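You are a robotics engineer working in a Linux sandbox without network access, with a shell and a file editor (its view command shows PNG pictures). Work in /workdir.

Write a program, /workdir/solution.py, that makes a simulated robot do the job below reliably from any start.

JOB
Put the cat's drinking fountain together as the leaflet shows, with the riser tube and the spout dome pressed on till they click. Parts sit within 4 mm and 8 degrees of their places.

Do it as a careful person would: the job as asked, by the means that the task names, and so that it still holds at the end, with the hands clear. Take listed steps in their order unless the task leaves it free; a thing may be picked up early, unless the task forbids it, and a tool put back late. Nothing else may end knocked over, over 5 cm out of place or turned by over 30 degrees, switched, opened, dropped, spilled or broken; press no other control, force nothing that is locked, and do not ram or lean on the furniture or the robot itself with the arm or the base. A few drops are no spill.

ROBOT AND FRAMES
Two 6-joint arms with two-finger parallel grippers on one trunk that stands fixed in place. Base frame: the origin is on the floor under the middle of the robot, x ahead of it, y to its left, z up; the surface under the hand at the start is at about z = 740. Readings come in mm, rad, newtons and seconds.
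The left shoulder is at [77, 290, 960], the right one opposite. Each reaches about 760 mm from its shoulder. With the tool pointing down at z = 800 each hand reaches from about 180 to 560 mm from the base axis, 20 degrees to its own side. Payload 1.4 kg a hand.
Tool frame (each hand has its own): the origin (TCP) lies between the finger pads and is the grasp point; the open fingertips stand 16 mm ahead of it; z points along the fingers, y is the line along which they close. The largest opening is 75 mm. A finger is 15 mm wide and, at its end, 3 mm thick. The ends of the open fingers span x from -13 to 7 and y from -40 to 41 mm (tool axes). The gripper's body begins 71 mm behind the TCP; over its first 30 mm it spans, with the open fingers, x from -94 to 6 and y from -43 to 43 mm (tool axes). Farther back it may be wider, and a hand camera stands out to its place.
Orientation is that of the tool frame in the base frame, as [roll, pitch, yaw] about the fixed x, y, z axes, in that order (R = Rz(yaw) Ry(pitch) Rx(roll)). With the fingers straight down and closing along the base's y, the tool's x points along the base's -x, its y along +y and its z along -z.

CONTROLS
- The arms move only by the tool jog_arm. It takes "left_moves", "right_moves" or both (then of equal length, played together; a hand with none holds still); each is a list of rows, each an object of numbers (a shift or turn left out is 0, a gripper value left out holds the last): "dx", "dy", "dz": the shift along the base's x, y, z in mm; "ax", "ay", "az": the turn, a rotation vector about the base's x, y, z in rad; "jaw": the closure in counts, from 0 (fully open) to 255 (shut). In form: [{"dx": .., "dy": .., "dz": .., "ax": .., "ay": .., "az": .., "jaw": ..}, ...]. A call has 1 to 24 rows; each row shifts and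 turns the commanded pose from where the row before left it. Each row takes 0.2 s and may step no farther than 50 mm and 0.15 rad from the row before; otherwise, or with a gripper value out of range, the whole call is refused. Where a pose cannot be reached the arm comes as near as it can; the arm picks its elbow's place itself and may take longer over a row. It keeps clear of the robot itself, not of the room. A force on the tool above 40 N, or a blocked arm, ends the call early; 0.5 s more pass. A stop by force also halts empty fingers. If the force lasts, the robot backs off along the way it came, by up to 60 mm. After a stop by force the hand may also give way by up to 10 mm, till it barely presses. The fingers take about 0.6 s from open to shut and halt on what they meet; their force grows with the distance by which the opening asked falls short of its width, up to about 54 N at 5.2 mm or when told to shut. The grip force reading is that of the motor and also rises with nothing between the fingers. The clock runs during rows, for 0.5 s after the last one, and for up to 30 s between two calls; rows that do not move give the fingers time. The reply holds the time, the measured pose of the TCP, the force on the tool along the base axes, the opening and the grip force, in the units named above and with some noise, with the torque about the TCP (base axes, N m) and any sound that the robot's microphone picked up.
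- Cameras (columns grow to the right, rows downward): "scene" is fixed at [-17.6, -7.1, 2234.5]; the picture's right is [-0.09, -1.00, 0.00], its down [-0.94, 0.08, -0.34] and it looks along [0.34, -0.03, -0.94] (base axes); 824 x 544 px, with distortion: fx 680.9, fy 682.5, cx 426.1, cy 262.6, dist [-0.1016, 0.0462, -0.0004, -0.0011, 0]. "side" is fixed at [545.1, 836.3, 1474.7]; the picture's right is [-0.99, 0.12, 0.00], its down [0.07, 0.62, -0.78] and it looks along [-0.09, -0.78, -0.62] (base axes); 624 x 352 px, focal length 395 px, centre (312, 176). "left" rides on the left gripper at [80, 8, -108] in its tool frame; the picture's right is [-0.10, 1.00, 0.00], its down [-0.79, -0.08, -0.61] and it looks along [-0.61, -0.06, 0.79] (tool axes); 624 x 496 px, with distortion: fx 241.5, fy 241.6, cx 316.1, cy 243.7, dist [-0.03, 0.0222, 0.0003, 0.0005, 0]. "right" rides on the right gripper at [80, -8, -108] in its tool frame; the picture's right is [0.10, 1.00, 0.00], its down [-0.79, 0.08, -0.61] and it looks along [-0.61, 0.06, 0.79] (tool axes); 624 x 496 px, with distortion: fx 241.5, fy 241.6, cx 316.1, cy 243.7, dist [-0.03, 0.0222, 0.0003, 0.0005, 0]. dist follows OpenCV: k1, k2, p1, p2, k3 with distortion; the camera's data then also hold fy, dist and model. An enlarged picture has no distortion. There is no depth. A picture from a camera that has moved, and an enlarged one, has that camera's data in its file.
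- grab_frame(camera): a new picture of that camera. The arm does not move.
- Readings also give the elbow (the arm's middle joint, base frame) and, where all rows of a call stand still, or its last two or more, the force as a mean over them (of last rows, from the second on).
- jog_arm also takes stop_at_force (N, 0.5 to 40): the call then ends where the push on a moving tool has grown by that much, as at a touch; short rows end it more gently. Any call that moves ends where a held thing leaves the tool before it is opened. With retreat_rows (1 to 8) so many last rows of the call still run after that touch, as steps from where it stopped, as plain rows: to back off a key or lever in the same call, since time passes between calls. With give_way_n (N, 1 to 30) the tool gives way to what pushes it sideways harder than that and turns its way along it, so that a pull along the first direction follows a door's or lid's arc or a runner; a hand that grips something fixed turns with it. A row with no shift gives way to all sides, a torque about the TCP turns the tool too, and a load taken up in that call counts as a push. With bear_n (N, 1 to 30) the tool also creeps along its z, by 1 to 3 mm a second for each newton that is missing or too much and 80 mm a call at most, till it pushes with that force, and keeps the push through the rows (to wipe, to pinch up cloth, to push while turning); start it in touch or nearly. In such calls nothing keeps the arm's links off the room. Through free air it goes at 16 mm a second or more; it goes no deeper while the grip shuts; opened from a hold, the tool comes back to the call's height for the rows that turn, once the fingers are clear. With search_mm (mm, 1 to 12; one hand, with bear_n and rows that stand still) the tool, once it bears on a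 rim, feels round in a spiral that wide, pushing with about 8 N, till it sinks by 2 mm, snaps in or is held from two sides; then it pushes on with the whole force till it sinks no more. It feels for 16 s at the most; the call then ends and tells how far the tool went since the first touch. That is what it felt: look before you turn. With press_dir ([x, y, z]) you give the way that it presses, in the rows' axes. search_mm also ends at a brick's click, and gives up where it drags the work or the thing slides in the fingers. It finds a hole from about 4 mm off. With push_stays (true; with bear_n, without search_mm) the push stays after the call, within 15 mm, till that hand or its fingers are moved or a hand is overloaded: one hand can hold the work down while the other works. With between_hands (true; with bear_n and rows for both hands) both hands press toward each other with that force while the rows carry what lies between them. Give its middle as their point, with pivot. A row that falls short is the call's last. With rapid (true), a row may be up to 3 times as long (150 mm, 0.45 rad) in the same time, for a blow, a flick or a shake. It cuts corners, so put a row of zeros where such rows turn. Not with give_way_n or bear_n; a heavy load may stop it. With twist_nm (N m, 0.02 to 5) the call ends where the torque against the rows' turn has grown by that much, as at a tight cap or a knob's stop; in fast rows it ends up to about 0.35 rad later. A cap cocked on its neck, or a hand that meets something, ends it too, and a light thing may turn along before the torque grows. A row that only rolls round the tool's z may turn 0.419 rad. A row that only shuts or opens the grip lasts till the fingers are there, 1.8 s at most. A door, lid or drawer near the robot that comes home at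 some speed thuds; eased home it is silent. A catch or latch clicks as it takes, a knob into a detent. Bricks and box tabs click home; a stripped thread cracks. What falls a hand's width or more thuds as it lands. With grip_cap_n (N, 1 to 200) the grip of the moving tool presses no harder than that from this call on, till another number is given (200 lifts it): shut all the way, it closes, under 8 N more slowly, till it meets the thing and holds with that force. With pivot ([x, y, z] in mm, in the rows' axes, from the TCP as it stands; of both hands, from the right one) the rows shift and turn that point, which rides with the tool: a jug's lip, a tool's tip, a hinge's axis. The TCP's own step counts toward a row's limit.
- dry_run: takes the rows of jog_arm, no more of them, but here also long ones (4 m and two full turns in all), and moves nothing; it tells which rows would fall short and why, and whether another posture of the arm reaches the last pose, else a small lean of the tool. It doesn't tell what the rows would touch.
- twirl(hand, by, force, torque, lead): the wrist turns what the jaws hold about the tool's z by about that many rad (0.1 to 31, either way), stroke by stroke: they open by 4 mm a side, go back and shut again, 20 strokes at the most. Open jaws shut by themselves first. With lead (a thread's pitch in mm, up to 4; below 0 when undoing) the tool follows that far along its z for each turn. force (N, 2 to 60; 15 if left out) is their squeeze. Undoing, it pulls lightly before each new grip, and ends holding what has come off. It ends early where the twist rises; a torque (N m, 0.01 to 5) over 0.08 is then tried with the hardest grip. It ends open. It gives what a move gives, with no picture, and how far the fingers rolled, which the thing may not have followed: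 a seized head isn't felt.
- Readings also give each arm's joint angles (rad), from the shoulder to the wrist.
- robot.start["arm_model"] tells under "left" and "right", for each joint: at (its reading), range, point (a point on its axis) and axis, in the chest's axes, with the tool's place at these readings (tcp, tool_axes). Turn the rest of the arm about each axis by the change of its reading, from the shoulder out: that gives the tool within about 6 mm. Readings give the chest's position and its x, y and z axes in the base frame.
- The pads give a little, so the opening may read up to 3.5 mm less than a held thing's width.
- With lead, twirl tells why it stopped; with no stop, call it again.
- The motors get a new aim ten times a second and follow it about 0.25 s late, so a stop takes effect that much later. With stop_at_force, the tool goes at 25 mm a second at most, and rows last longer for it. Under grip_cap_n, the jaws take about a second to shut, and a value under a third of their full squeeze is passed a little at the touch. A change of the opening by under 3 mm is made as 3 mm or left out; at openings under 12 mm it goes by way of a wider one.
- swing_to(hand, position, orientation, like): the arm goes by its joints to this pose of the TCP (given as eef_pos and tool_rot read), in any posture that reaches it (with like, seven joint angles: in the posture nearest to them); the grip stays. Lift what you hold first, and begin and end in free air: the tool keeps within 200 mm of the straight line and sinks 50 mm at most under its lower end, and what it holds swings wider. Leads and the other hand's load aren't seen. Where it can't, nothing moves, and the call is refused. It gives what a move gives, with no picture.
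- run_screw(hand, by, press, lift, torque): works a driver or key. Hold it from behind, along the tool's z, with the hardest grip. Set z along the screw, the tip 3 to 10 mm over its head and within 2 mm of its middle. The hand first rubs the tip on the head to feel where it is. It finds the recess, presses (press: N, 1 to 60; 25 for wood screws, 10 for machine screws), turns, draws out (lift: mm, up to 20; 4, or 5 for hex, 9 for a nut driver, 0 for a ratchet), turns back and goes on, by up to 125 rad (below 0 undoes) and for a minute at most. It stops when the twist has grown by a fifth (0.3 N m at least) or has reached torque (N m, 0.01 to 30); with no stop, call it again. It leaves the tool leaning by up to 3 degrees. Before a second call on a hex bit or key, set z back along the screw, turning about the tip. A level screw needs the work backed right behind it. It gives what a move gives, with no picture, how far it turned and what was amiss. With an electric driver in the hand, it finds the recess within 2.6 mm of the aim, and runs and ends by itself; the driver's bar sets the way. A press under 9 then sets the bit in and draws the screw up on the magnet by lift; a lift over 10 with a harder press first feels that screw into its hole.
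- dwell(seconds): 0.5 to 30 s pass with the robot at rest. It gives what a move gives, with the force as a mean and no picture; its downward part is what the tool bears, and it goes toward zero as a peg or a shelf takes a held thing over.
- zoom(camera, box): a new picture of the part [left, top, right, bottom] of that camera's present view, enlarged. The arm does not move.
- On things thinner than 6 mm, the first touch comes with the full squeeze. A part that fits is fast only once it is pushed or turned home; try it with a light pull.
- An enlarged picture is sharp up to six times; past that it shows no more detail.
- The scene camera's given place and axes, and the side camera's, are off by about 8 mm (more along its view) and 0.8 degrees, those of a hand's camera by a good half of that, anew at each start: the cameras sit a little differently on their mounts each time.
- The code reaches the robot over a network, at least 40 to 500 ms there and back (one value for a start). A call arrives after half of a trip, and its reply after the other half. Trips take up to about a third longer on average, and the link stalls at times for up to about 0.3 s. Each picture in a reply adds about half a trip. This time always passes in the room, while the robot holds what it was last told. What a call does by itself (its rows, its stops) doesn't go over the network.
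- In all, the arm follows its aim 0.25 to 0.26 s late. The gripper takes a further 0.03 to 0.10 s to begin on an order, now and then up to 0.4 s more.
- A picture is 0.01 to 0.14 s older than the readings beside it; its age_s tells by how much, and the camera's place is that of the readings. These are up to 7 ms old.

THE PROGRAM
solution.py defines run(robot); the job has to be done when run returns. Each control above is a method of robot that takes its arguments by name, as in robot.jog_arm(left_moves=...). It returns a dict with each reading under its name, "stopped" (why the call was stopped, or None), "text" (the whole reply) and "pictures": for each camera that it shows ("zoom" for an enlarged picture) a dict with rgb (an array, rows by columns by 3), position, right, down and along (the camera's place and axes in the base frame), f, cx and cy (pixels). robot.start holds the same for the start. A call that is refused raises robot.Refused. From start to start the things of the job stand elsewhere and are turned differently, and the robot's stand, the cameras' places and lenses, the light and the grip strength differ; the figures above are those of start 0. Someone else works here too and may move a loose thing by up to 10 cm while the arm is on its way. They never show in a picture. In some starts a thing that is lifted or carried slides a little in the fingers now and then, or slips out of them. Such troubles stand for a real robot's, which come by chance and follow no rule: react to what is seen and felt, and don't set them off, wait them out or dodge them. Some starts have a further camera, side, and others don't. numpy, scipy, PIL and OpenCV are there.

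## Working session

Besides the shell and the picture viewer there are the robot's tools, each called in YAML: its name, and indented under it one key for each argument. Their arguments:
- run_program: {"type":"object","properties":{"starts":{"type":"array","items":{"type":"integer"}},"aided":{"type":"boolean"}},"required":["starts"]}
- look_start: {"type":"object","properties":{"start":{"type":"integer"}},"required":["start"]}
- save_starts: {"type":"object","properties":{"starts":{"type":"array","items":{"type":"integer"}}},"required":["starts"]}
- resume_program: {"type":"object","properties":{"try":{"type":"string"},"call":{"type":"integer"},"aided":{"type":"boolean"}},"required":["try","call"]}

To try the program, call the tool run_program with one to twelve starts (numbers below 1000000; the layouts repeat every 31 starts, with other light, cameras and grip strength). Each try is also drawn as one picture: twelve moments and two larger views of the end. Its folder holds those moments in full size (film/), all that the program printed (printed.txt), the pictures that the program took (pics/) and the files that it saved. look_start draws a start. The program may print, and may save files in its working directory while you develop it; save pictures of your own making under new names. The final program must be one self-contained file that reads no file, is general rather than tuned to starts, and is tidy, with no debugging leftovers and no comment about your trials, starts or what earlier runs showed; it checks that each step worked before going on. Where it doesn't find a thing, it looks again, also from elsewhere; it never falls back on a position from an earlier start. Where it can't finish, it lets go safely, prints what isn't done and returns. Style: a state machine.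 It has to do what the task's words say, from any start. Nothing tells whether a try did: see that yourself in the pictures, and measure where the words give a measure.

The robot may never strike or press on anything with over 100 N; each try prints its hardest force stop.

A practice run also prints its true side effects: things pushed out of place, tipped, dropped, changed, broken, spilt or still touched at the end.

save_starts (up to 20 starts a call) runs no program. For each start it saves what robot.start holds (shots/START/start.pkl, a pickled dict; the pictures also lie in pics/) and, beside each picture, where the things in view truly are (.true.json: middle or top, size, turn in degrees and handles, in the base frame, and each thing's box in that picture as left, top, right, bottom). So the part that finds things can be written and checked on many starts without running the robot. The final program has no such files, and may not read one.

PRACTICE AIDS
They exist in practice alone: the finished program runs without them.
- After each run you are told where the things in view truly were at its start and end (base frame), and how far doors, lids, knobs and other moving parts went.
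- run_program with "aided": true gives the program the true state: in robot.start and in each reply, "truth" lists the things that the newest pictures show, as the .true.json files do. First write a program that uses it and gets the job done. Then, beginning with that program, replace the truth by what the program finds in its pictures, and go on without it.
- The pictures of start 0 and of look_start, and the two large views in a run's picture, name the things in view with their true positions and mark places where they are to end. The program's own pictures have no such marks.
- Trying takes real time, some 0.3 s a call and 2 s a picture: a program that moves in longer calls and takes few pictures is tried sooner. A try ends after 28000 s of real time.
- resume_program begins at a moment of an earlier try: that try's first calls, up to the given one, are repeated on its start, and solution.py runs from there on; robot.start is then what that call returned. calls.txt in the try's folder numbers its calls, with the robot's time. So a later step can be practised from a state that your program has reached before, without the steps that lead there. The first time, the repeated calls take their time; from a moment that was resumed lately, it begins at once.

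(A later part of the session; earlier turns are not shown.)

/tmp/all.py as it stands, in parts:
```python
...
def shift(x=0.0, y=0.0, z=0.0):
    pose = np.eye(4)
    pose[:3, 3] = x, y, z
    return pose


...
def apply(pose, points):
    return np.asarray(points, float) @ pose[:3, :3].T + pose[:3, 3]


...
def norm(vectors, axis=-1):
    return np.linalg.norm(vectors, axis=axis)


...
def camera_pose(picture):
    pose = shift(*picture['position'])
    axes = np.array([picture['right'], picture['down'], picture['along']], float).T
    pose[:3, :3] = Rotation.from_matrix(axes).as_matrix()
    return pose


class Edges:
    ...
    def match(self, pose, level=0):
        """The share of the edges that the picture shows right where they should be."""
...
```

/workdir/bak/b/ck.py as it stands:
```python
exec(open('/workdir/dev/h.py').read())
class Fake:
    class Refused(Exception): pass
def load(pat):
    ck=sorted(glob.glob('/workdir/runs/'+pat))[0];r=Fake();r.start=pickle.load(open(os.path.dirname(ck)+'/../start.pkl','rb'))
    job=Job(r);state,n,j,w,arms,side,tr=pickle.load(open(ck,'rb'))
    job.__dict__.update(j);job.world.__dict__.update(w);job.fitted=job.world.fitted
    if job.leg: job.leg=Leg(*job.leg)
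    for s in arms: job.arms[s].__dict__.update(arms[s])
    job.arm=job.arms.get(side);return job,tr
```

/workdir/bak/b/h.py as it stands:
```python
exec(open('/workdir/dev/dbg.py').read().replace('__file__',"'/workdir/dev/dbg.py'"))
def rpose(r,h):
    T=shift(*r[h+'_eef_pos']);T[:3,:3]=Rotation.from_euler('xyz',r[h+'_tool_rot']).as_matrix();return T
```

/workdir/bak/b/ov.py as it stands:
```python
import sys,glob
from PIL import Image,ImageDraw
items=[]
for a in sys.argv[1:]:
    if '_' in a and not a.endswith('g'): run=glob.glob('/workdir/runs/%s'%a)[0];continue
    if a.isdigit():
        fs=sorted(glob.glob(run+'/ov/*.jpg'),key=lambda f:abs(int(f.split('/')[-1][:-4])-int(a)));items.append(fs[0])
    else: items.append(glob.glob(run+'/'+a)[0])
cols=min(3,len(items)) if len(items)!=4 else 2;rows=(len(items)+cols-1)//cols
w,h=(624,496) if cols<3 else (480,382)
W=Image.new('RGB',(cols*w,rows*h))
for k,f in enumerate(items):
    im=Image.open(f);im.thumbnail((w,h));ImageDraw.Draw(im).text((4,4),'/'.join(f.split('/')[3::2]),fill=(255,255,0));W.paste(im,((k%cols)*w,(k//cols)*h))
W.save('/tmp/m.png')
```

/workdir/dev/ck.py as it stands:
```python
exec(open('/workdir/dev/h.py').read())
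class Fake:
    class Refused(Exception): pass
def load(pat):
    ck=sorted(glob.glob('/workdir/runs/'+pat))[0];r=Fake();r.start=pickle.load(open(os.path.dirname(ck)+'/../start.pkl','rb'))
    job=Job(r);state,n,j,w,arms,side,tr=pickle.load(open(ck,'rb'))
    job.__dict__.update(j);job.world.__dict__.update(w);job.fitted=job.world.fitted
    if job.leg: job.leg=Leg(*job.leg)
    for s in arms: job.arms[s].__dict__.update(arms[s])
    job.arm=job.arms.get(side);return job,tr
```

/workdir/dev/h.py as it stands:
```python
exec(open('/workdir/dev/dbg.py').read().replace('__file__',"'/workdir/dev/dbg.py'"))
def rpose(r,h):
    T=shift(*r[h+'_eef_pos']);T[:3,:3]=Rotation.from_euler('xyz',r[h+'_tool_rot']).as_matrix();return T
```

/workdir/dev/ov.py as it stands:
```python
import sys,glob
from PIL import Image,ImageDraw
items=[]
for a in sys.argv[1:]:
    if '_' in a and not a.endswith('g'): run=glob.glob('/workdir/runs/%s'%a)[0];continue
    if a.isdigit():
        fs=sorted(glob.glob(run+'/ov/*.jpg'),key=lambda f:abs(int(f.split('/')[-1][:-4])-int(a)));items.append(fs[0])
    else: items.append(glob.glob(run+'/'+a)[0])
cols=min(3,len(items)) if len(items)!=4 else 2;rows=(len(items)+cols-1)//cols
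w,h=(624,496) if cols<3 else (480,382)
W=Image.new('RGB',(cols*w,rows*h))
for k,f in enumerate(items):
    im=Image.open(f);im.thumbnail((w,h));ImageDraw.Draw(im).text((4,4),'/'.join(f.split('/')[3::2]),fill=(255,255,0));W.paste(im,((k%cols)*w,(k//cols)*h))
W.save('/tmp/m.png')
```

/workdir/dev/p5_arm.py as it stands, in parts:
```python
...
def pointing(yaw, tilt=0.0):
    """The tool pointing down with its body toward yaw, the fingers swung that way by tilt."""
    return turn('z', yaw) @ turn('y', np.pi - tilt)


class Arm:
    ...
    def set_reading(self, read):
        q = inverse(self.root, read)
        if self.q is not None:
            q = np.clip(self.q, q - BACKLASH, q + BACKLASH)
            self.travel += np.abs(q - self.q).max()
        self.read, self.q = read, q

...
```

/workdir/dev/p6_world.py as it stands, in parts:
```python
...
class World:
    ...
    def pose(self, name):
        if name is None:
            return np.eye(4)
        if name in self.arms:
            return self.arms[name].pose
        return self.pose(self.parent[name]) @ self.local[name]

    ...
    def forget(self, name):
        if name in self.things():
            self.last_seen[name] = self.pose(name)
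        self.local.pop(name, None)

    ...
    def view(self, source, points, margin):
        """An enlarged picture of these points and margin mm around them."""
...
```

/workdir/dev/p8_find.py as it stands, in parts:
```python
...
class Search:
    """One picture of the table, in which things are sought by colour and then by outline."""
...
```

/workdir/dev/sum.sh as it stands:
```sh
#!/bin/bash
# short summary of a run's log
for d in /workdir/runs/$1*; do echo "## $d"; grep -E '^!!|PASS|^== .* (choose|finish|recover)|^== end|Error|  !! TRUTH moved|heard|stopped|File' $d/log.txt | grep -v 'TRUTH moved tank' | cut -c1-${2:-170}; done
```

View /tmp/m.png

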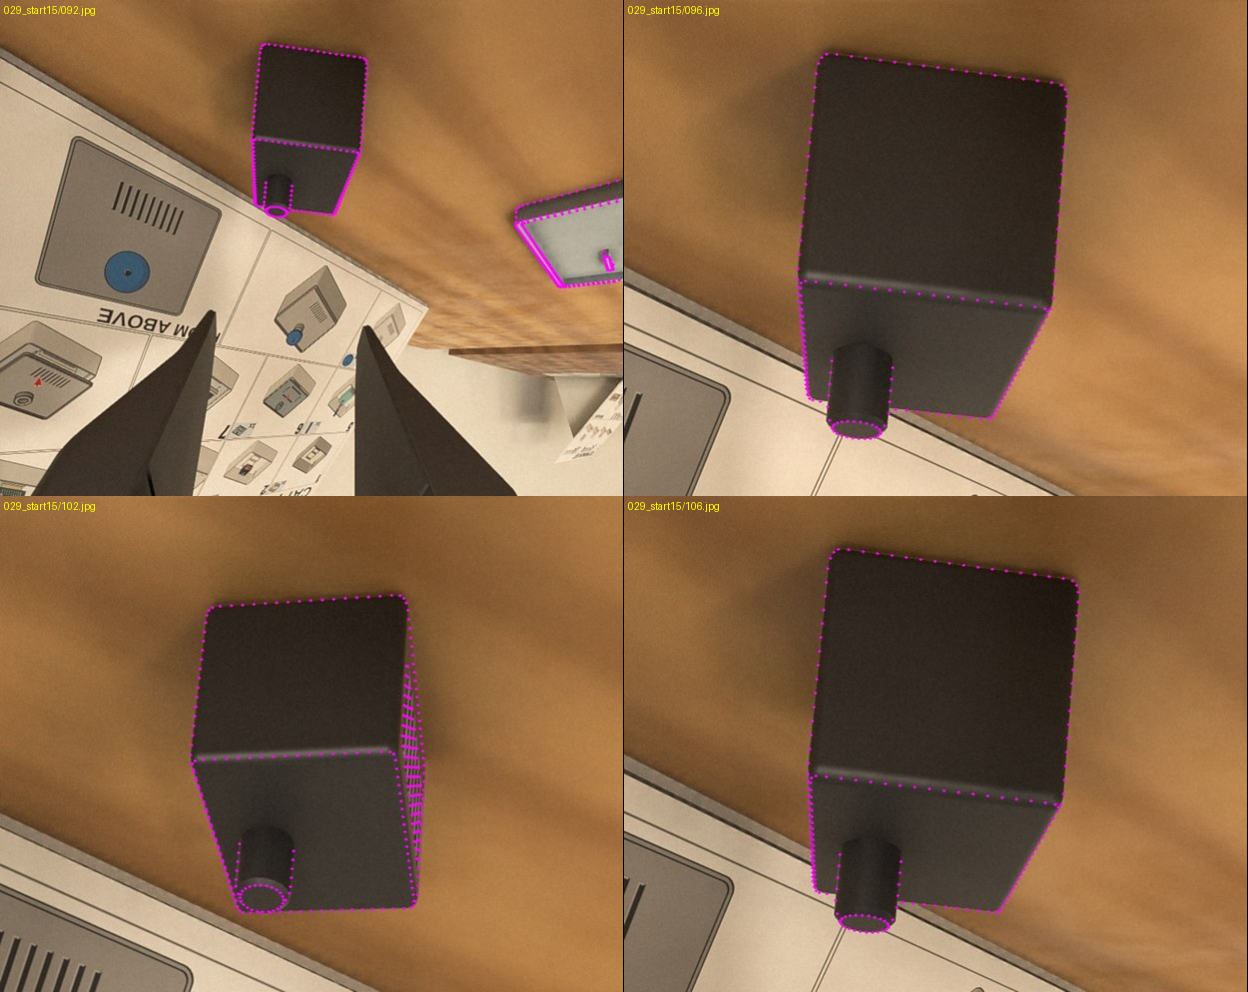

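```bash
cd /workdir; cat > /tmp/t9.py <<'E'
exec(open('/workdir/dev/ck.py').read())
job,tr=load('029_start15/ck/0099_recover*');w=job.world;arm=job.arm
np.set_printoptions(precision=1,suppress=True)
print(arm.pose,deg(arm.q))
tool=w.pose('pump')@job.leg.take;print(tool)
tank=w.pose('tank')
rim=apply(tank,np.array([(x,y,85) for x in np.linspace(-85,85,9) for y in np.linspace(-75,75,9) if abs(x)==85 or abs(y)==75]))
for p,q in zip(rim,apply(inv(arm.pose),rim)): print(p,q)
print(job.robot.start['arm_model']['right'])
E
OMP_NUM_THREADS=1 python /tmp/t9.py; ls runs/029_start15 runs/029_start15/film
```

```text
[[ -0.5  -0.5   0.7 686.8]
 [ -0.3   0.8   0.4 -71.2]
 [ -0.8  -0.   -0.6 825.6]
 [  0.    0.    0.    1. ]] [ 20.5  64.5  54.2   4.4  -8.3 -13.1]
[[ -0.6  -0.5   0.6 668.9]
 [ -0.4   0.8   0.4 -76.6]
 [ -0.7  -0.   -0.7 767.8]
 [  0.    0.    0.    1. ]]
[516.3 -32.2 825.1] [  70.1  124.5 -100.7]
[521.2 -50.3 825.1] [  73.8  106.7 -104.9]
[526.1 -68.4 825.1] [  77.6   88.8 -109.2]
[531.  -86.5 825. ] [  81.3   70.9 -113.4]
[ 535.9 -104.6  825. ] [  85.    53.  -117.6]
[ 540.8 -122.7  825. ] [  88.7   35.1 -121.9]
[ 545.7 -140.8  825. ] [  92.4   17.2 -126.1]
[ 550.6 -158.9  825. ] [  96.1   -0.6 -130.3]
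[ 555.5 -177.   824.9] [  99.8  -18.5 -134.6]
[495.8 -37.7 825.2] [  81.9  130.9 -117.2]
[ 535.  -182.5  825. ] [ 111.6  -12.2 -151.1]
[475.3 -43.3 825.2] [  93.7  137.3 -133.7]
[ 514.5 -188.1  825. ] [ 123.4   -5.8 -167.6]
[454.8 -48.8 825.2] [ 105.5  143.6 -150.2]
[ 494.  -193.6  825.1] [ 135.2    0.5 -184.1]
[434.3 -54.4 825.3] [ 117.3  150.  -166.7]
[ 473.5 -199.2  825.1] [ 147.     6.9 -200.5]
[413.8 -59.9 825.3] [ 129.1  156.3 -183.2]
[ 452.9 -204.7  825.1] [ 158.8   13.2 -217. ]
[393.3 -65.5 825.4] [ 140.9  162.7 -199.7]
[ 432.4 -210.3  825.2] [ 170.6   19.6 -233.5]
[372.7 -71.  825.4] [ 152.7  169.  -216.2]
[ 411.9 -215.8  825.2] [ 182.4   25.9 -250. ]
[352.2 -76.6 825.4] [ 164.5  175.4 -232.6]
[357.1 -94.7 825.4] [ 168.2  157.5 -236.9]
[ 362.  -112.8  825.4] [ 172.   139.6 -241.1]
[ 366.9 -130.9  825.4] [ 175.7  121.7 -245.3]
[ 371.8 -149.   825.4] [ 179.4  103.8 -249.6]
[ 376.7 -167.1  825.3] [ 183.1   86.  -253.8]
[ 381.6 -185.2  825.3] [ 186.8   68.1 -258. ]
[ 386.5 -203.3  825.3] [ 190.5   50.2 -262.3]
[ 391.4 -221.4  825.3] [ 194.2   32.3 -266.5]
{'at': [0.20263, 0.13753, 0.0, 1.48074, 1.50936, 1.56486, 0.19984], 'range': [[-2.58309, 3.01942], [-1.53589, 2.05949], [0.0, 0.0], [0.03491, 3.05433], [-1.53589, 1.53589], [0.03491, 3.10669], [-2.05949, 2.05949]], 'point': [[60.0, -300.0, -40.9], [79.6, -296.0, 0.0], [79.6, -296.0, 0.0], [115.0, -288.7, 261.5], [357.5, -238.9, 309.8], [397.2, -230.7, 236.4], [359.0, -238.4, 200.5]], 'axis': [[0.0, 0.0, 1.0], [-0.2012, 0.9795, 0.0], [0.0, 0.0, 0.0], [-0.2012, 0.9795, 0.0], [-0.2012, 0.9795, 0.0], [-0.9795, -0.2012, -0.014], [0.0125, 0.0086, -0.9999]], 'slides': [False, False, False, False, False, False, False], 'tcp': [316.6, -237.4, 69.0], 'tool_axes': [[-0.9999, -0.0027, -0.0125], [-0.0028, 1.0, 0.0085], [0.0125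, 0.0086, -0.9999]]}
runs/029_start15:
calls.txt
ck
film
film.png
joints.txt
log.txt
ov
pics
printed.txt
solution.py
start.pkl

runs/029_start15/film:
00_0s.png
01_26s.png
02_44s.png
03_73s.png
04_106s.png
05_136s.png
06_164s.png
07_207s.png
08_265s.png
09_334s.png
10_394s.png
11_474s.png
```

```bash
cd /workdir; dev/sum.sh 029_start7 200 | head -60
```

```text
## /workdir/runs/029_start7
== #49 t=79 real=202 choose tank true c=[516.0, 81.0, 782.0] yaw=-107.0 tilt=0 z=[740.0, 825.0] | est [510.2  82.8 740.3] yaw -106.4 lean 0.1
== #66 t=112 real=275 choose tank true c=[507.0, 102.0, 782.0] yaw=165.0 tilt=0 z=[740.0, 825.0] | est [501.2 102.4 740.3] yaw 165.1 lean 0.0
  PASS pump 8.2 w4.5 True height 0.1 -> -0.0 [-0.2 -0.9 -0.1 -0.1  0.1  0.2] ([744.0, 791.0], 2)
== #109 t=186 real=389 choose pump true c=[499.0, 75.0, 767.0] yaw=165.0 tilt=0 z=[744.0, 790.0] | est [492.9  73.8 744.3] yaw 165.8 lean 0.3
  PASS foam 34 w0.0 True height 23.8 -> 24.2 [ 1.3  3.6 24.1 -0.2 -0.1  0.2] ([769.0, 800.0], 2)
  PASS foam 8.2 w4.5 True height -0.3 -> -0.5 [ 0.6 -1.5 -0.8 -0.9 -0.0  0.0] ([744.0, 775.0], 2)
== #163 t=280 real=531 choose foam true c=[508.0, 107.0, 759.0] yaw=164.0 tilt=0 z=[744.0, 774.0] | est [501.6 106.2 744.2] yaw 164.3 lean 0.3
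!! DROPPED cover 0.77 tool [481. 198. 880.]
!! setback the held thing left the tool
== #175 t=300 real=555 recover cover true c=[493.0, 267.0, 776.0] yaw=-132.0 tilt=162 z=[743.0, 809.0] | est [481.2 194.8 845.2] yaw -169.0 lean 1.0
== #204 t=377 real=698 choose cover true c=[493.0, 267.0, 776.0] yaw=-132.0 tilt=162 z=[743.0, 809.0] | est [484.8 272.3 754.3] yaw -131.4 lean 17.4
  PASS cover 34 w0.0 False height 42.8 -> 44.2 [ 2.4 -0.4 43.6 -0.6 -0.4  0.3] ([788.0, 830.0], 179)
  PASS cover 34 w0.0 False height 43.0 -> 44.3 [-0.2 -1.0 43.7 -0.7 -0.1  0.3] ([788.0, 830.0], 179)
  PASS cover 34 w0.0 False height 42.0 -> 44.3 [ 0.4 -1.5 43.6 -0.7 -0.2  0.3] ([788.0, 830.0], 179)
!! setback does not pass the pump
== #234 t=415 real=780 recover cover true c=[503.0, 87.0, 809.0] yaw=165.0 tilt=179 z=[788.0, 830.0] | est [497.4  83.8 787.8] yaw 165.0 lean 0.8
== #237 t=420 real=788 choose cover true c=[503.0, 86.0, 894.0] yaw=165.0 tilt=178 z=[873.0, 915.0] | est [496.7  83.6 873.8] yaw 165.2 lean 0.9
  PASS cover 34 w0.0 False height 43.9 -> 44.7 [ 0.4 -1.3 44.4 -0.2 -0.4 -0.4] ([789.0, 830.0], 180)
  PASS cover 34 w0.0 False height 43.5 -> 44.9 [ 0.7 -1.4 44.3 -0.4 -0.7 -0.4] ([789.0, 830.0], 179)
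  PASS cover 34 w0.0 False height 44.3 -> 44.6 [ 0.0 -1.1 44.2 -0.3 -0.3 -0.1] ([789.0, 830.0], 179)
!! setback does not pass the pump
== #275 t=474 real=880 recover cover true c=[503.0, 86.0, 810.0] yaw=165.0 tilt=179 z=[789.0, 830.0] | est [496.6  85.2 788.4] yaw 164.9 lean 0.4
== #278 t=478 real=886 choose cover true c=[504.0, 86.0, 878.0] yaw=165.0 tilt=179 z=[857.0, 899.0] | est [496.9  84.9 856.8] yaw 164.7 lean 0.6
  PASS cover 34 w0.0 False height 43.8 -> 44.9 [ 0.9 -1.1 44.4 -0.5 -0.3 -0.2] ([789.0, 830.0], 179)
  PASS cover 34 w0.0 False height 44.1 -> 44.9 [ 2.1  0.3 44.5 -0.2 -0.6 -0.1] ([789.0, 830.0], 179)
  PASS cover 34 w0.0 False height 43.8 -> 44.8 [ 0.8  0.6 44.4 -0.3 -0.4 -0.1] ([789.0, 830.0], 179)
!! setback does not pass the pump
== #298 t=500 real=937 recover cover true c=[504.0, 87.0, 810.0] yaw=165.0 tilt=179 z=[789.0, 830.0] | est [497.2  85.9 788.6] yaw 164.9 lean 0.4
== #301 t=504 real=944 choose cover true c=[506.0, 86.0, 879.0] yaw=165.0 tilt=179 z=[858.0, 900.0] | est [499.4  84.5 858.4] yaw 164.8 lean 1.0
  PASS cover 34 w0.0 False height 43.3 -> 44.8 [ 0.6 -1.8 44.3 -0.5 -0.4 -0.3] ([789.0, 830.0], 179)
  PASS cover 34 w0.0 False height 44.1 -> 44.9 [ 0.9 -2.0 44.2 -0.6 -0.5 -0.4] ([789.0, 830.0], 179)
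  PASS cover 34 w0.0 False height 44.6 -> 44.9 [ 1.8 -0.8 44.5 -0.4 -0.4 -0.1] ([789.0, 830.0], 179)
!! setback does not pass the pump
== #321 t=525 real=997 recover cover true c=[505.0, 86.0, 810.0] yaw=165.0 tilt=179 z=[789.0, 830.0] | est [498.5  85.4 788.7] yaw 165.0 lean 0.5
== #324 t=529 real=1005 choose cover true c=[506.0, 85.0, 880.0] yaw=165.0 tilt=179 z=[860.0, 901.0] | est [499.9  85.3 859.5] yaw 164.8 lean 0.7
  PASS cover 34 w0.0 False height 46.0 -> 48.5 [ 8.1  8.3 46.1  1.9 -2.1  0.4] ([789.0, 833.0], 178)
  PASS cover 34 w0.0 False height 45.8 -> 47.9 [ 7.5  7.2 45.8  1.5 -2.0  0.2] ([789.0, 833.0], 178)
  PASS cover 34 w0.0 False height 46.1 -> 47.6 [ 6.9  6.5 45.8  1.5 -1.6  0.1] ([789.0, 833.0], 178)
!! setback does not pass the pump
== #363 t=587 real=1122 recover cover true c=[509.0, 93.0, 811.0] yaw=166.0 tilt=178 z=[789.0, 833.0] | est [504.5  93.6 790. ] yaw 165.1 lean 1.9
== #366 t=592 real=1131 choose cover true c=[510.0, 93.0, 898.0] yaw=166.0 tilt=178 z=[877.0, 920.0] | est [505.4  95.6 879.4] yaw 165.6 lean 2.4
  PASS cover 34 w0.0 False height 47.6 -> 48.4 [ 9.0  7.3 46.1  1.7 -2.2 -0.0] ([789.0, 833.0], 178)
  PASS cover 34 w0.0 False height 45.5 -> 47.7 [ 7.0  6.3 45.7  1.4 -1.8  0.1] ([789.0, 833.0], 178)
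  PASS cover 34 w0.0 False height 45.4 -> 48.1 [ 8.0  7.3 45.9  1.7 -1.9 -0.0] ([789.0, 833.0], 178)
!! setback does not pass the pump
== #386 t=614 real=1198 recover cover true c=[511.0, 94.0, 811.0] yaw=165.0 tilt=178 z=[789.0, 833.0] | est [505.5  95.1 790.1] yaw 165.2 lean 2.3
== #389 t=619 real=1208 choose cover true c=[511.0, 95.0, 901.0] yaw=165.0 tilt=177 z=[879.0, 924.0] | est [506.3  97.1 881.7] yaw 165.4 lean 3.1
  !! TRUTH moved cover [457.0, -177.0, 760.0] -166.0 -> [459.0, -178.0, 764.0] -166.0 #408
  PASS cover 34 w0.0 False height 45.0 -> 46.3 [ 3.8 -4.1 44.8 -1.7 -0.5  0.8] ([788.0, 831.0], 178)
  PASS cover 34 w0.0 False height 44.8 -> 46.4 [ 4.3 -5.3 44.8 -1.7 -0.8  0.3] ([788.0, 831.0], 178)
  PASS cover 34 w0.0 False height 45.0 -> 46.8 [ 5.3 -6.3 44.8 -2.2 -0.8  0.4] ([787.0, 832.0], 177)
!! setback does not pass the pump
== #430 t=682 real=1335 recover cover true c=[505.0, 82.0, 809.0] yaw=164.0 tilt=177 z=[787.0, 832.0] | est [499.7  80.2 789. ] yaw 164.6 lean 2.4
== #433 t=686 real=1343 choose cover true c=[509.0, 80.0, 898.0] yaw=164.0 tilt=177 z=[875.0, 921.0] | est [503.3  77.6 879.6] yaw 164.6 lean 3.5
  PASS cover 34 w0.0 False height 44.8 -> 46.1 [ 3.6 -4.3 44.7 -1.5 -0.5  0.5] ([788.0, 831.0], 178)
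  PASS cover 34 w0.0 False height 44.0 -> 45.9 [ 3.8 -4.4 44.6 -1.6 -0.1  0.6] ([788.0, 831.0], 178)
  PASS cover 34 w0.0 False height 44.1 -> 45.8 [ 1.9 -4.0 44.6 -1.5 -0.2  0.3] ([788.0, 831.0], 178)
!! setback does not pass the pump
== #453 t=708 real=1403 recover cover true c=[502.0, 84.0, 809.0] yaw=164.0 tilt=178 z=[788.0, 831.0] | est [496.3  82.7 788.8] yaw 164.5 lean 1.6
```

```bash
cd /workdir; python - <<'E'
import glob,re
n=0
for d in sorted(glob.glob('runs/02[4-9]_*')):
    L=open(d+'/log.txt').read().split('\n');st=''
    n+=1
    for i,l in enumerate(L):
        if l.startswith('== #'): 
            if 'recover' not in l: st=l.split()[4]
        if l.startswith('!! setback') and 'left the tool' in l and not any('DROPPED' in x for x in L[i-3:i]):
            nxt=[x for x in L[i:i+400] if x.startswith('== #') and 'true' in x][:2]
            print(d[5:],st,'|',re.sub(r'== #(\d+) t=\d+ real=\d+ recover',r'#\1',nxt[0])[:150] if nxt else '')
            if len(nxt)>1: print('        then',nxt[1].split(' ',4)[4][:90])
print(n)
E
```

```text
025_start0 set_down | #416 foam true c=[388.0, -183.0, 755.0] yaw=179.0 tilt=1 z=[740.0, 771.0] | est [ 376.5 -177.7  740. ] yaw 179.8 lean 0.0
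        then choose foam true c=[389.0, -183.0, 755.0] yaw=178.0 tilt=0 z=[740.0, 770.0] | est [ 376.5 
025_start18 carry | #162 riser true c=[278.0, -241.0, 791.0] yaw=-109.0 tilt=1 z=[748.0, 833.0] | est [ 300.4 -223.2  818.6] yaw -19.0 lean 7.1
        then choose riser true c=[279.0, -242.0, 790.0] yaw=-109.0 tilt=0 z=[748.0, 833.0] | est [ 276.
025_start18 carry | #310 dome true c=[331.0, -75.0, 767.0] yaw=-39.0 tilt=97 z=[730.0, 803.0] | est [ 298.1 -151.   858. ] yaw 169.5 lean 11.2
027_start19 carry | #87 pump true c=[325.0, 228.0, 763.0] yaw=-173.0 tilt=0 z=[740.0, 786.0] | est [338.7 213.5 825.7] yaw -171.1 lean 0.2
        then choose pump true c=[325.0, 228.0, 763.0] yaw=-173.0 tilt=0 z=[740.0, 786.0] | est [325.6 2
027_start4 take | #78 pump true c=[546.0, 374.0, 763.0] yaw=-17.0 tilt=0 z=[740.0, 786.0] | est [552.  379.  777.6] yaw -29.7 lean 0.1
        then choose pump true c=[546.0, 374.0, 763.0] yaw=-17.0 tilt=0 z=[740.0, 786.0] | est [541.5 37
027_start4 carry | #98 pump true c=[472.0, 100.0, 776.0] yaw=-178.0 tilt=0 z=[753.0, 799.0] | est [467.1  93.3 842.7] yaw -179.2 lean 0.5
        then choose pump true c=[472.0, 100.0, 776.0] yaw=-178.0 tilt=0 z=[753.0, 799.0] | est [475.3  
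028_start10 carry | #74 pump true c=[397.0, 207.0, 763.0] yaw=122.0 tilt=0 z=[740.0, 786.0] | est [421.6 275.5 775.3] yaw 130.6 lean 0.5
        then choose pump true c=[397.0, 207.0, 763.0] yaw=122.0 tilt=0 z=[740.0, 786.0] | est [373.7 21
028_start14 take | #413 plate true c=[593.0, -402.0, 754.0] yaw=165.0 tilt=0 z=[740.0, 767.0] | est [ 611.9 -391.8  777.3] yaw 165.3 lean 0.3
        then choose plate true c=[593.0, -402.0, 754.0] yaw=165.0 tilt=0 z=[740.0, 767.0] | est [ 601.3
028_start4 take | #276 plate true c=[663.0, -122.0, 754.0] yaw=23.0 tilt=0 z=[740.0, 767.0] | est [ 665.9 -120.7  776.7] yaw 23.2 lean 0.1
        then choose plate true c=[663.0, -122.0, 754.0] yaw=23.0 tilt=0 z=[740.0, 767.0] | est [ 657.  
028_start9 take | #68 tank true c=[461.0, 96.0, 782.0] yaw=-31.0 tilt=0 z=[740.0, 825.0] | est [472.   83.3 788.6] yaw -32.1 lean 2.2
        then choose tank true c=[461.0, 96.0, 782.0] yaw=-31.0 tilt=0 z=[740.0, 825.0] | est [458.4  91
029_start8 carry | #579 cover true c=[440.0, 116.0, 760.0] yaw=74.0 tilt=0 z=[740.0, 780.0] | est [430.1  26.4 853.4] yaw 49.7 lean 0.8
        then choose cover true c=[440.0, 116.0, 760.0] yaw=74.0 tilt=0 z=[740.0, 780.0] | est [439.8 10
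57
```

```bash
cd /workdir; grep -E 'IDENT|VOTE cover|see .* cover' runs/029_start7/log.txt | awk -F'#' '{split($2,a," "); if (a[1]>=175 && a[1]<=236) print}' | cut -c1-150; python dev/ov.py 029_start7 'ov/id1[89]*_cover.jpeg' 204 207 211 216 221
```

```text
  #182 IDENT left cover spot [468. 284. 760.] worth 0.26 [494. 247. 775.] yaw -43 lean 102 11.9s
  #185 IDENT scene cover spot [508. 268. 760.] worth 0.44 [487. 267. 743.] yaw -127 lean 8 13.4s
  #189 IDENT scene cover spot [508. 272. 760.] worth 0.36 [481. 260. 770.] yaw -131 lean 169 5.8s
  #196 IDENT right cover spot [544. 288. 760.] worth 0.03 [529. 262. 773.] yaw 151 lean 170 5.7s
  #202 IDENT left cover spot [472. 276. 760.] worth 0.52 [485. 272. 754.] yaw -132 lean 17 6.1s
  #202 see left cover m=0.54 sh=0.99 d=[-0.0 -0.0  0.0  0.0  0.0  0.0] sd=[25.0 25.0 25.0 10.0 10.0 10.0] 2.4s
  #204 see left cover m=0.48 sh=0.99 d=[-0.6  0.5 -0.3  0.1 -0.0  0.2] sd=[1.4 1.2 1.1 0.3 0.3 0.3] 1.1s
  #206 see left cover m=0.69 sh=1.00 d=[-0.9 -0.5  0.7  0.1 -0.0  0.1] sd=[0.4 0.3 0.4 0.2 0.2 0.2] 0.6s
  #208 see left cover m=0.63 sh=1.00 d=[-0.5  0.1  0.1  0.1  0.1  0.1] sd=[0.9 0.8 0.8 0.2 0.2 0.2] 1.0s
  #211 see left cover m=0.62 sh=1.00 d=[-0.0  0.3  0.3  0.1 -0.1  0.0] sd=[0.9 0.8 0.8 0.2 0.2 0.2] 1.3s
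  #214 see left cover m=0.60 sh=0.85 d=[-0.1 -0.0  0.2  0.1 -0.1  0.3] sd=[1.3 1.3 1.1 1.5 1.5 1.5] 0.4s
  #216 see left cover m=0.56 sh=0.84 d=[-0.1  0.3 -0.2  0.8 -0.2 -0.2] sd=[1.0 1.0 1.0 1.3 1.3 1.3] 1.2s
  #218 see left cover m=0.57 sh=0.84 d=[-0.0  0.1 -0.0  0.0  0.0 -0.0] sd=[0.4 0.4 0.3 0.4 0.6 0.5] 0.4s
  #220 see left cover m=0.58 sh=0.84 d=[-0.0  0.0 -0.0  0.0  0.0 -0.0] sd=[0.4 0.3 0.3 0.4 0.5 0.4] 0.1s
  #222 see left cover m=0.59 sh=0.84 d=[-0.0  0.0 -0.0 -0.0  0.0 -0.0] sd=[0.3 0.3 0.3 0.4 0.5 0.4] 0.2s
  #224 see left cover m=0.59 sh=0.84 d=[ 0.0  0.0 -0.0  0.0 -0.0  0.0] sd=[0.3 0.3 0.3 0.4 0.5 0.4] 0.1s
  #226 see left cover m=0.58 sh=0.84 d=[ 0.0 -0.0 -0.0  0.0 -0.0  0.0] sd=[0.3 0.3 0.3 0.4 0.5 0.4] 0.8s
  #228 see left cover m=0.59 sh=0.84 d=[-0.0  0.0 -0.0  0.0 -0.0 -0.0] sd=[0.3 0.3 0.3 0.4 0.5 0.4] 0.0s
  #230 see left cover m=0.59 sh=0.84 d=[ 0.0  0.0 -0.0  0.0 -0.0  0.0] sd=[0.3 0.3 0.3 0.4 0.5 0.4] 0.2s
  #232 see left cover m=0.58 sh=0.84 d=[ 0.0 -0.0  0.0  0.0  0.0 -0.0] sd=[0.3 0.3 0.3 0.4 0.5 0.4] 0.2s
  #234 see left cover m=0.59 sh=0.84 d=[-0.0  0.0  0.0 -0.0 -0.0 -0.0] sd=[0.3 0.3 0.3 0.4 0.5 0.4] 0.1s
```

View /tmp/m.png

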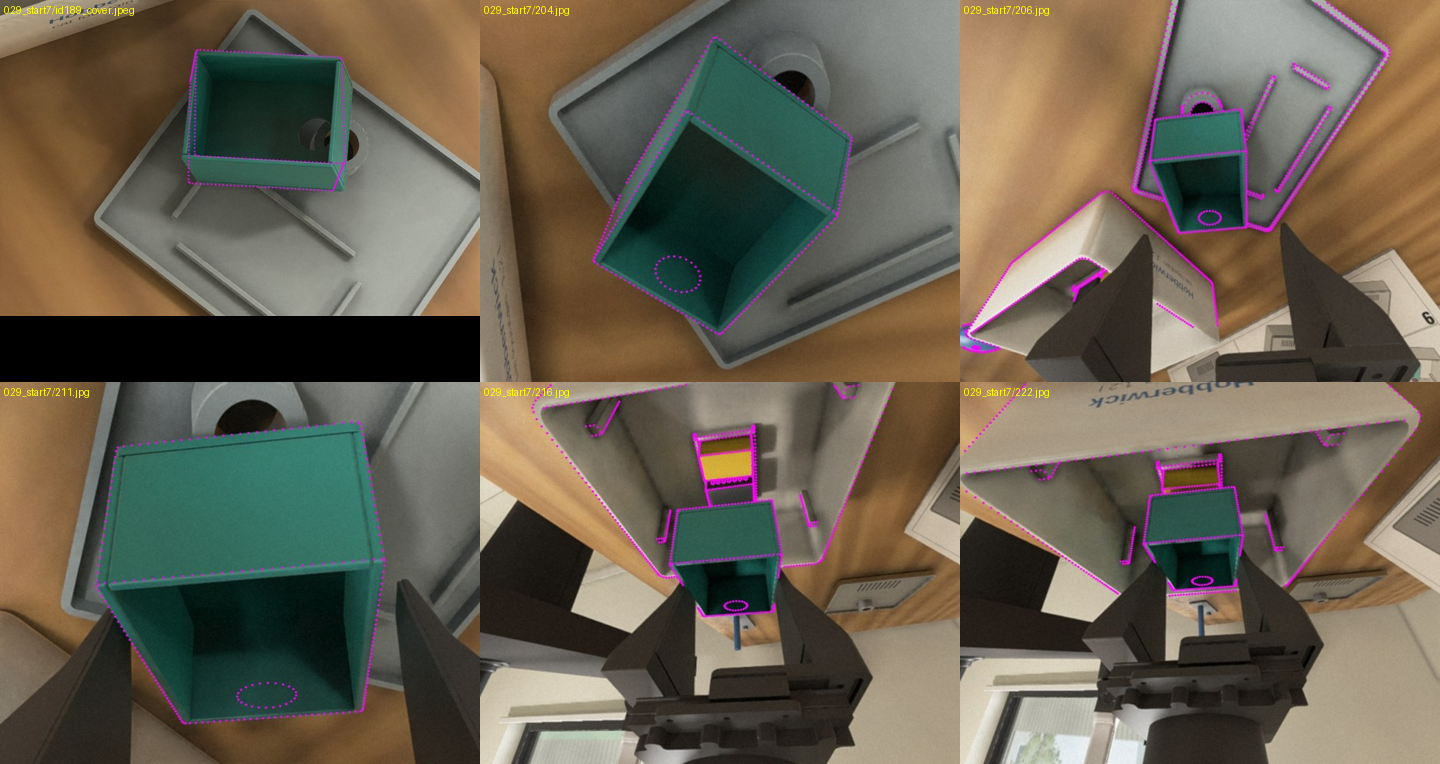

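```bash
cd /workdir; head -12 runs/029_start7/calls.txt | cut -c1-160; ls runs/029_start7/pics | head -12; ls runs/029_start7/pics | wc -l; grep -c zoom runs/029_start7/calls.txt; cat runs/029_start7/pics/$(ls runs/029_start7/pics | grep json | sed -n 8p) | head -c 600; cat dev/dbg.py; cat /tmp/t4.py
```

```text
1 1.3 s jog_arm
2 1.4 s zoom
3 3.2 s jog_arm
4 3.4 s zoom
5 4.7 s jog_arm
6 4.8 s zoom
7 6.6 s jog_arm
8 6.8 s zoom
9 10.8 s jog_arm
10 14.7 s jog_arm
11 14.8 s zoom
12 15.1 s zoom
000_left.json
000_left.png
000_right.json
000_right.png
000_scene.json
000_scene.png
000_side.json
000_side.png
002_zoom.json
002_zoom.png
004_zoom.json
004_zoom.png
440
216
{"position": [227.7, -139.3, 1084.3], "right": [-0.0999, 0.995, -0.0065], "down": [0.7756, 0.082, 0.6258], "along": [0.6233, 0.0575, -0.78], "f": 592.2, "cx": 295.2, "cy": 147.1, "age_s": 0.031}import os,pickle,glob,json
from PIL import Image
D=os.path.dirname(os.path.abspath(__file__))
for _f in sorted(glob.glob(D+'/p[0-9]*.py')): exec(compile(open(_f).read(),_f,'exec'))
import sys; sys.path.insert(0,D)
from mont import mont
np.set_printoptions(precision=2,suppress=True,linewidth=170)
SHORT={'fountain tank':'tank','fountain pump':'pump','foam block':'foam','pump cover':'cover','filter deck':'deck','carbon filter':'filter','drinking plate':'plate','riser tube':'riser','spout dome':'dome','drying stand':'stand','leaflet':'leaflet'}
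def tpose(t): return flat(t['centre'][0],t['centre'][1],t['foot_top_z'][0],rad(t['yaw']))
def overlay(view,items,screen=None,img=None,k=1):
    im=view.rgb.copy() if img is None else img
    if k!=1: im=cv2.resize(im,None,fx=k,fy=k,interpolation=cv2.INTER_CUBIC)
    for n,(sh,T) in enumerate(items):
        sc=[apply(o[1],o[0].faces) for m,o in enumerate(items) if m!=n]+([screen] if screen is not None else [])
        e=Edges(view,sh,T,np.concatenate(sc) if sc else None,5000)
        for u in (e.place(T)[0]+0.5)*k-0.5: cv2.circle(im,tuple(np.round(u*16).astype(int)),14,[(255,0,255),(255,0,0),(0,255,0),(0,255,255)][n%4],-1,cv2.LINE_AA,4)
    return im
def rectify(view,T,z,hx,hy,k=5,at=(0,0),grid=10):
    X,Y=np.meshgrid(np.arange(-hx,hx,1/k)+at[0],-np.arange(-hy,hy,1/k)+at[1])
    u=view.project(apply(T,np.dstack([X,Y,np.full(X.shape,z)]))).astype(np.float32)
    im=cv2.remap(view.rgb,u[...,0],u[...,1],cv2.INTER_CUBIC)
    for gx in range(-200,201,grid):
        for gy in range(-200,201,grid):
            c=(int((gx-at[0]+hx)*k),int((hy-gy+at[1])*k));cv2.circle(im,c,2 if gx==0 or gy==0 else 1,(255,0,0),-1)
    return im
exec(open('/workdir/dev/h.py').read())
import re,collections
res=collections.defaultdict(list);order=list(PLACES)
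for run in sorted(glob.glob('/workdir/runs/02[57]_*')):
    L=open(run+'/log.txt').read().split('\n');pics=sorted(glob.glob(run+'/pics/*zoom*.png'))
    J=[(q,json.load(open(q[:-3]+'json'))) for q in pics]
    ovs=sorted({int(os.path.basename(f)[:3]) for f in glob.glob(run+'/ov/*.pkl')})
    for l in L:
        m=re.match(r'== #(\d+) .* check (\w+)',l)
        if not m: continue
        n,name=int(m[1])+1,m[2];f=run+'/ov/%03d_tank.pkl'%n;
        if not os.path.exists(f): continue
        _,src,cam,prior,cov,sd,scr,T,focal,centre=pickle.load(open(f,'rb'))
        p=[q for q,j in J if abs(j['f']-focal)<.06 and abs(j['cx']-.5-centre[0])<.06 and abs(j['cy']-.5-centre[1])<.06]
        if not p: continue
        p.sort(key=lambda q:abs(int(os.path.basename(q)[:3])-n))
        v=View(dict(rgb=np.array(Image.open(p[0]).convert('RGB')),f=focal,cx=centre[0]+.5,cy=centre[1]+.5),cam)
        k=order.index(name)
        for j,tag in((k,'in'),(k+1,'out')):
            if j>7: continue
            arm=scr[(apply(inv(T),scr)[...,2].max(1)>125)|(np.abs(apply(inv(T),scr)[...,:2]).max((1,2))>90)]
            s=np.concatenate([arm,apply(T,SHAPES['tank'].faces)]+[apply(T@PLACES[o],SHAPES[o].faces) for o in order[:j]])
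            fit=locate(v,SHAPES[order[j]],T@PLACES[order[j]],spread((.7,.7,.4),(.4,.4,.7)),s)
            res[order[j],tag].append('%.2f/%.1f'%(fit.match,fit.share))
for k in order:
    for tag in('in','out'): print(k,tag,' '.join(sorted(res[k,tag])))
```

```bash
mkdir -p /workdir/bak/d && cp /workdir/dev/p[0-9]_*.py /workdir/bak/d/; cd /workdir; cat > dev/lost.py <<'E'
exec(open('/workdir/dev/ck.py').read())
def cases(pat='02[7-9]_*'):
    out=[]
    for run in sorted(glob.glob('/workdir/runs/'+pat)):
        seen=False;ev=0;k=0
        cks=sorted(glob.glob(run+'/ck/*.pkl'))
        for l in open(run+'/log.txt'):
            if l.startswith('== #') and ' recover ' in l: seen=True;ev=int(l.split()[1][1:]);k=0
            m=re.match(r'  #(\d+) IDENT (\w+) (\w+) spot \[(.*?)\] worth (\S+)(.*)',l)
            if m and seen:
                n=int(m[1]);ck=[c for c in cks if int(os.path.basename(c)[:4])<n and 'survey' in c][-1];k+=1
                out.append(dict(run=os.path.basename(run),n=n,source=m[2],name=m[3],spot=np.array(m[4].split(),float),worth=float(m[5]),ck=ck,ev=ev,k=k,old=m[6]))
    return out
def setup(c):
    job,tr=load(c['ck'].split('runs/')[1]);w=job.world;run='/workdir/runs/'+c['run']
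    ref=np.array(Image.open(run+'/ov/id%03d_%s.jpeg'%(c['n'],c['name'])),float);best=(1e9,)
    for f in glob.glob(run+'/pics/*zoom.png'):
        if abs(int(os.path.basename(f).split('_')[0])-c['n'])<12:
            im=np.array(Image.open(f).convert('RGB'))
            if im.shape==ref.shape: best=min(best,(np.abs(im-ref).mean(),f))
    f=best[1]
    def pic(f): return dict(json.load(open(f[:-3]+'json')),rgb=np.array(Image.open(f).convert('RGB')))
    p=pic(f);src=c['source']
    wide=[g for g in sorted(glob.glob(run+'/pics/*zoom.png')) if g<f and json.load(open(g[:-3]+'json'))['f']<(260 if src!='scene' else 1300) and norm(np.subtract(json.load(open(g[:-3]+'json'))['position'],p['position']))<1][-1]
    if src=='scene':
        for a in w.arms.values(): a.q=None;a.set_reading(shift(PARKS[0][0],a.sign*PARKS[0][1],PARKS[0][2])@pointing(a.sign*PARKS[0][3]))
    queue=[pic(wide),p]
    w.robot.zoom=lambda **k:{'pictures':{'zoom':queue.pop(0) if len(queue)>1 else queue[0]}}
    if src!='scene':
        a=w.arms[src];a.opening=75;a.set_reading(camera_pose(p)@inv(a.mount))
    w.forget(c['name'])
    s=Search(w,src);view=w.view(src,c['spot'][None],10)
    return job,s,view,tr.get(c['name'])
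E
cat > /tmp/t10.py <<'E'
exec(open('/workdir/dev/lost.py').read())
for i,c in enumerate(cases()):
    tr=pickle.load(open(c['ck'],'rb'))[-1].get(c['name'])
    d=norm(np.array(tr['centre'][:2])-c['spot'][:2])
    if c['k']<=2 or (d<60 and c['k']<6): print(i,c['run'],c['n'],c['source'],c['name'],'d%.0f'%d,'tilt',tr['tilt'],'z',tr['foot_top_z'][0],'w',c['worth'],re.sub(r'\[.*\]','',c['old']))
E
OMP_NUM_THREADS=1 python /tmp/t10.py
```

```text
Traceback (most recent call last):
  File "/tmp/t10.py", line 2, in <module>
    for i,c in enumerate(cases()):
                         ~~~~~^^
  File "<string>", line 9, in cases
NameError: name 're' is not defined. Did you forget to import 're'?
```

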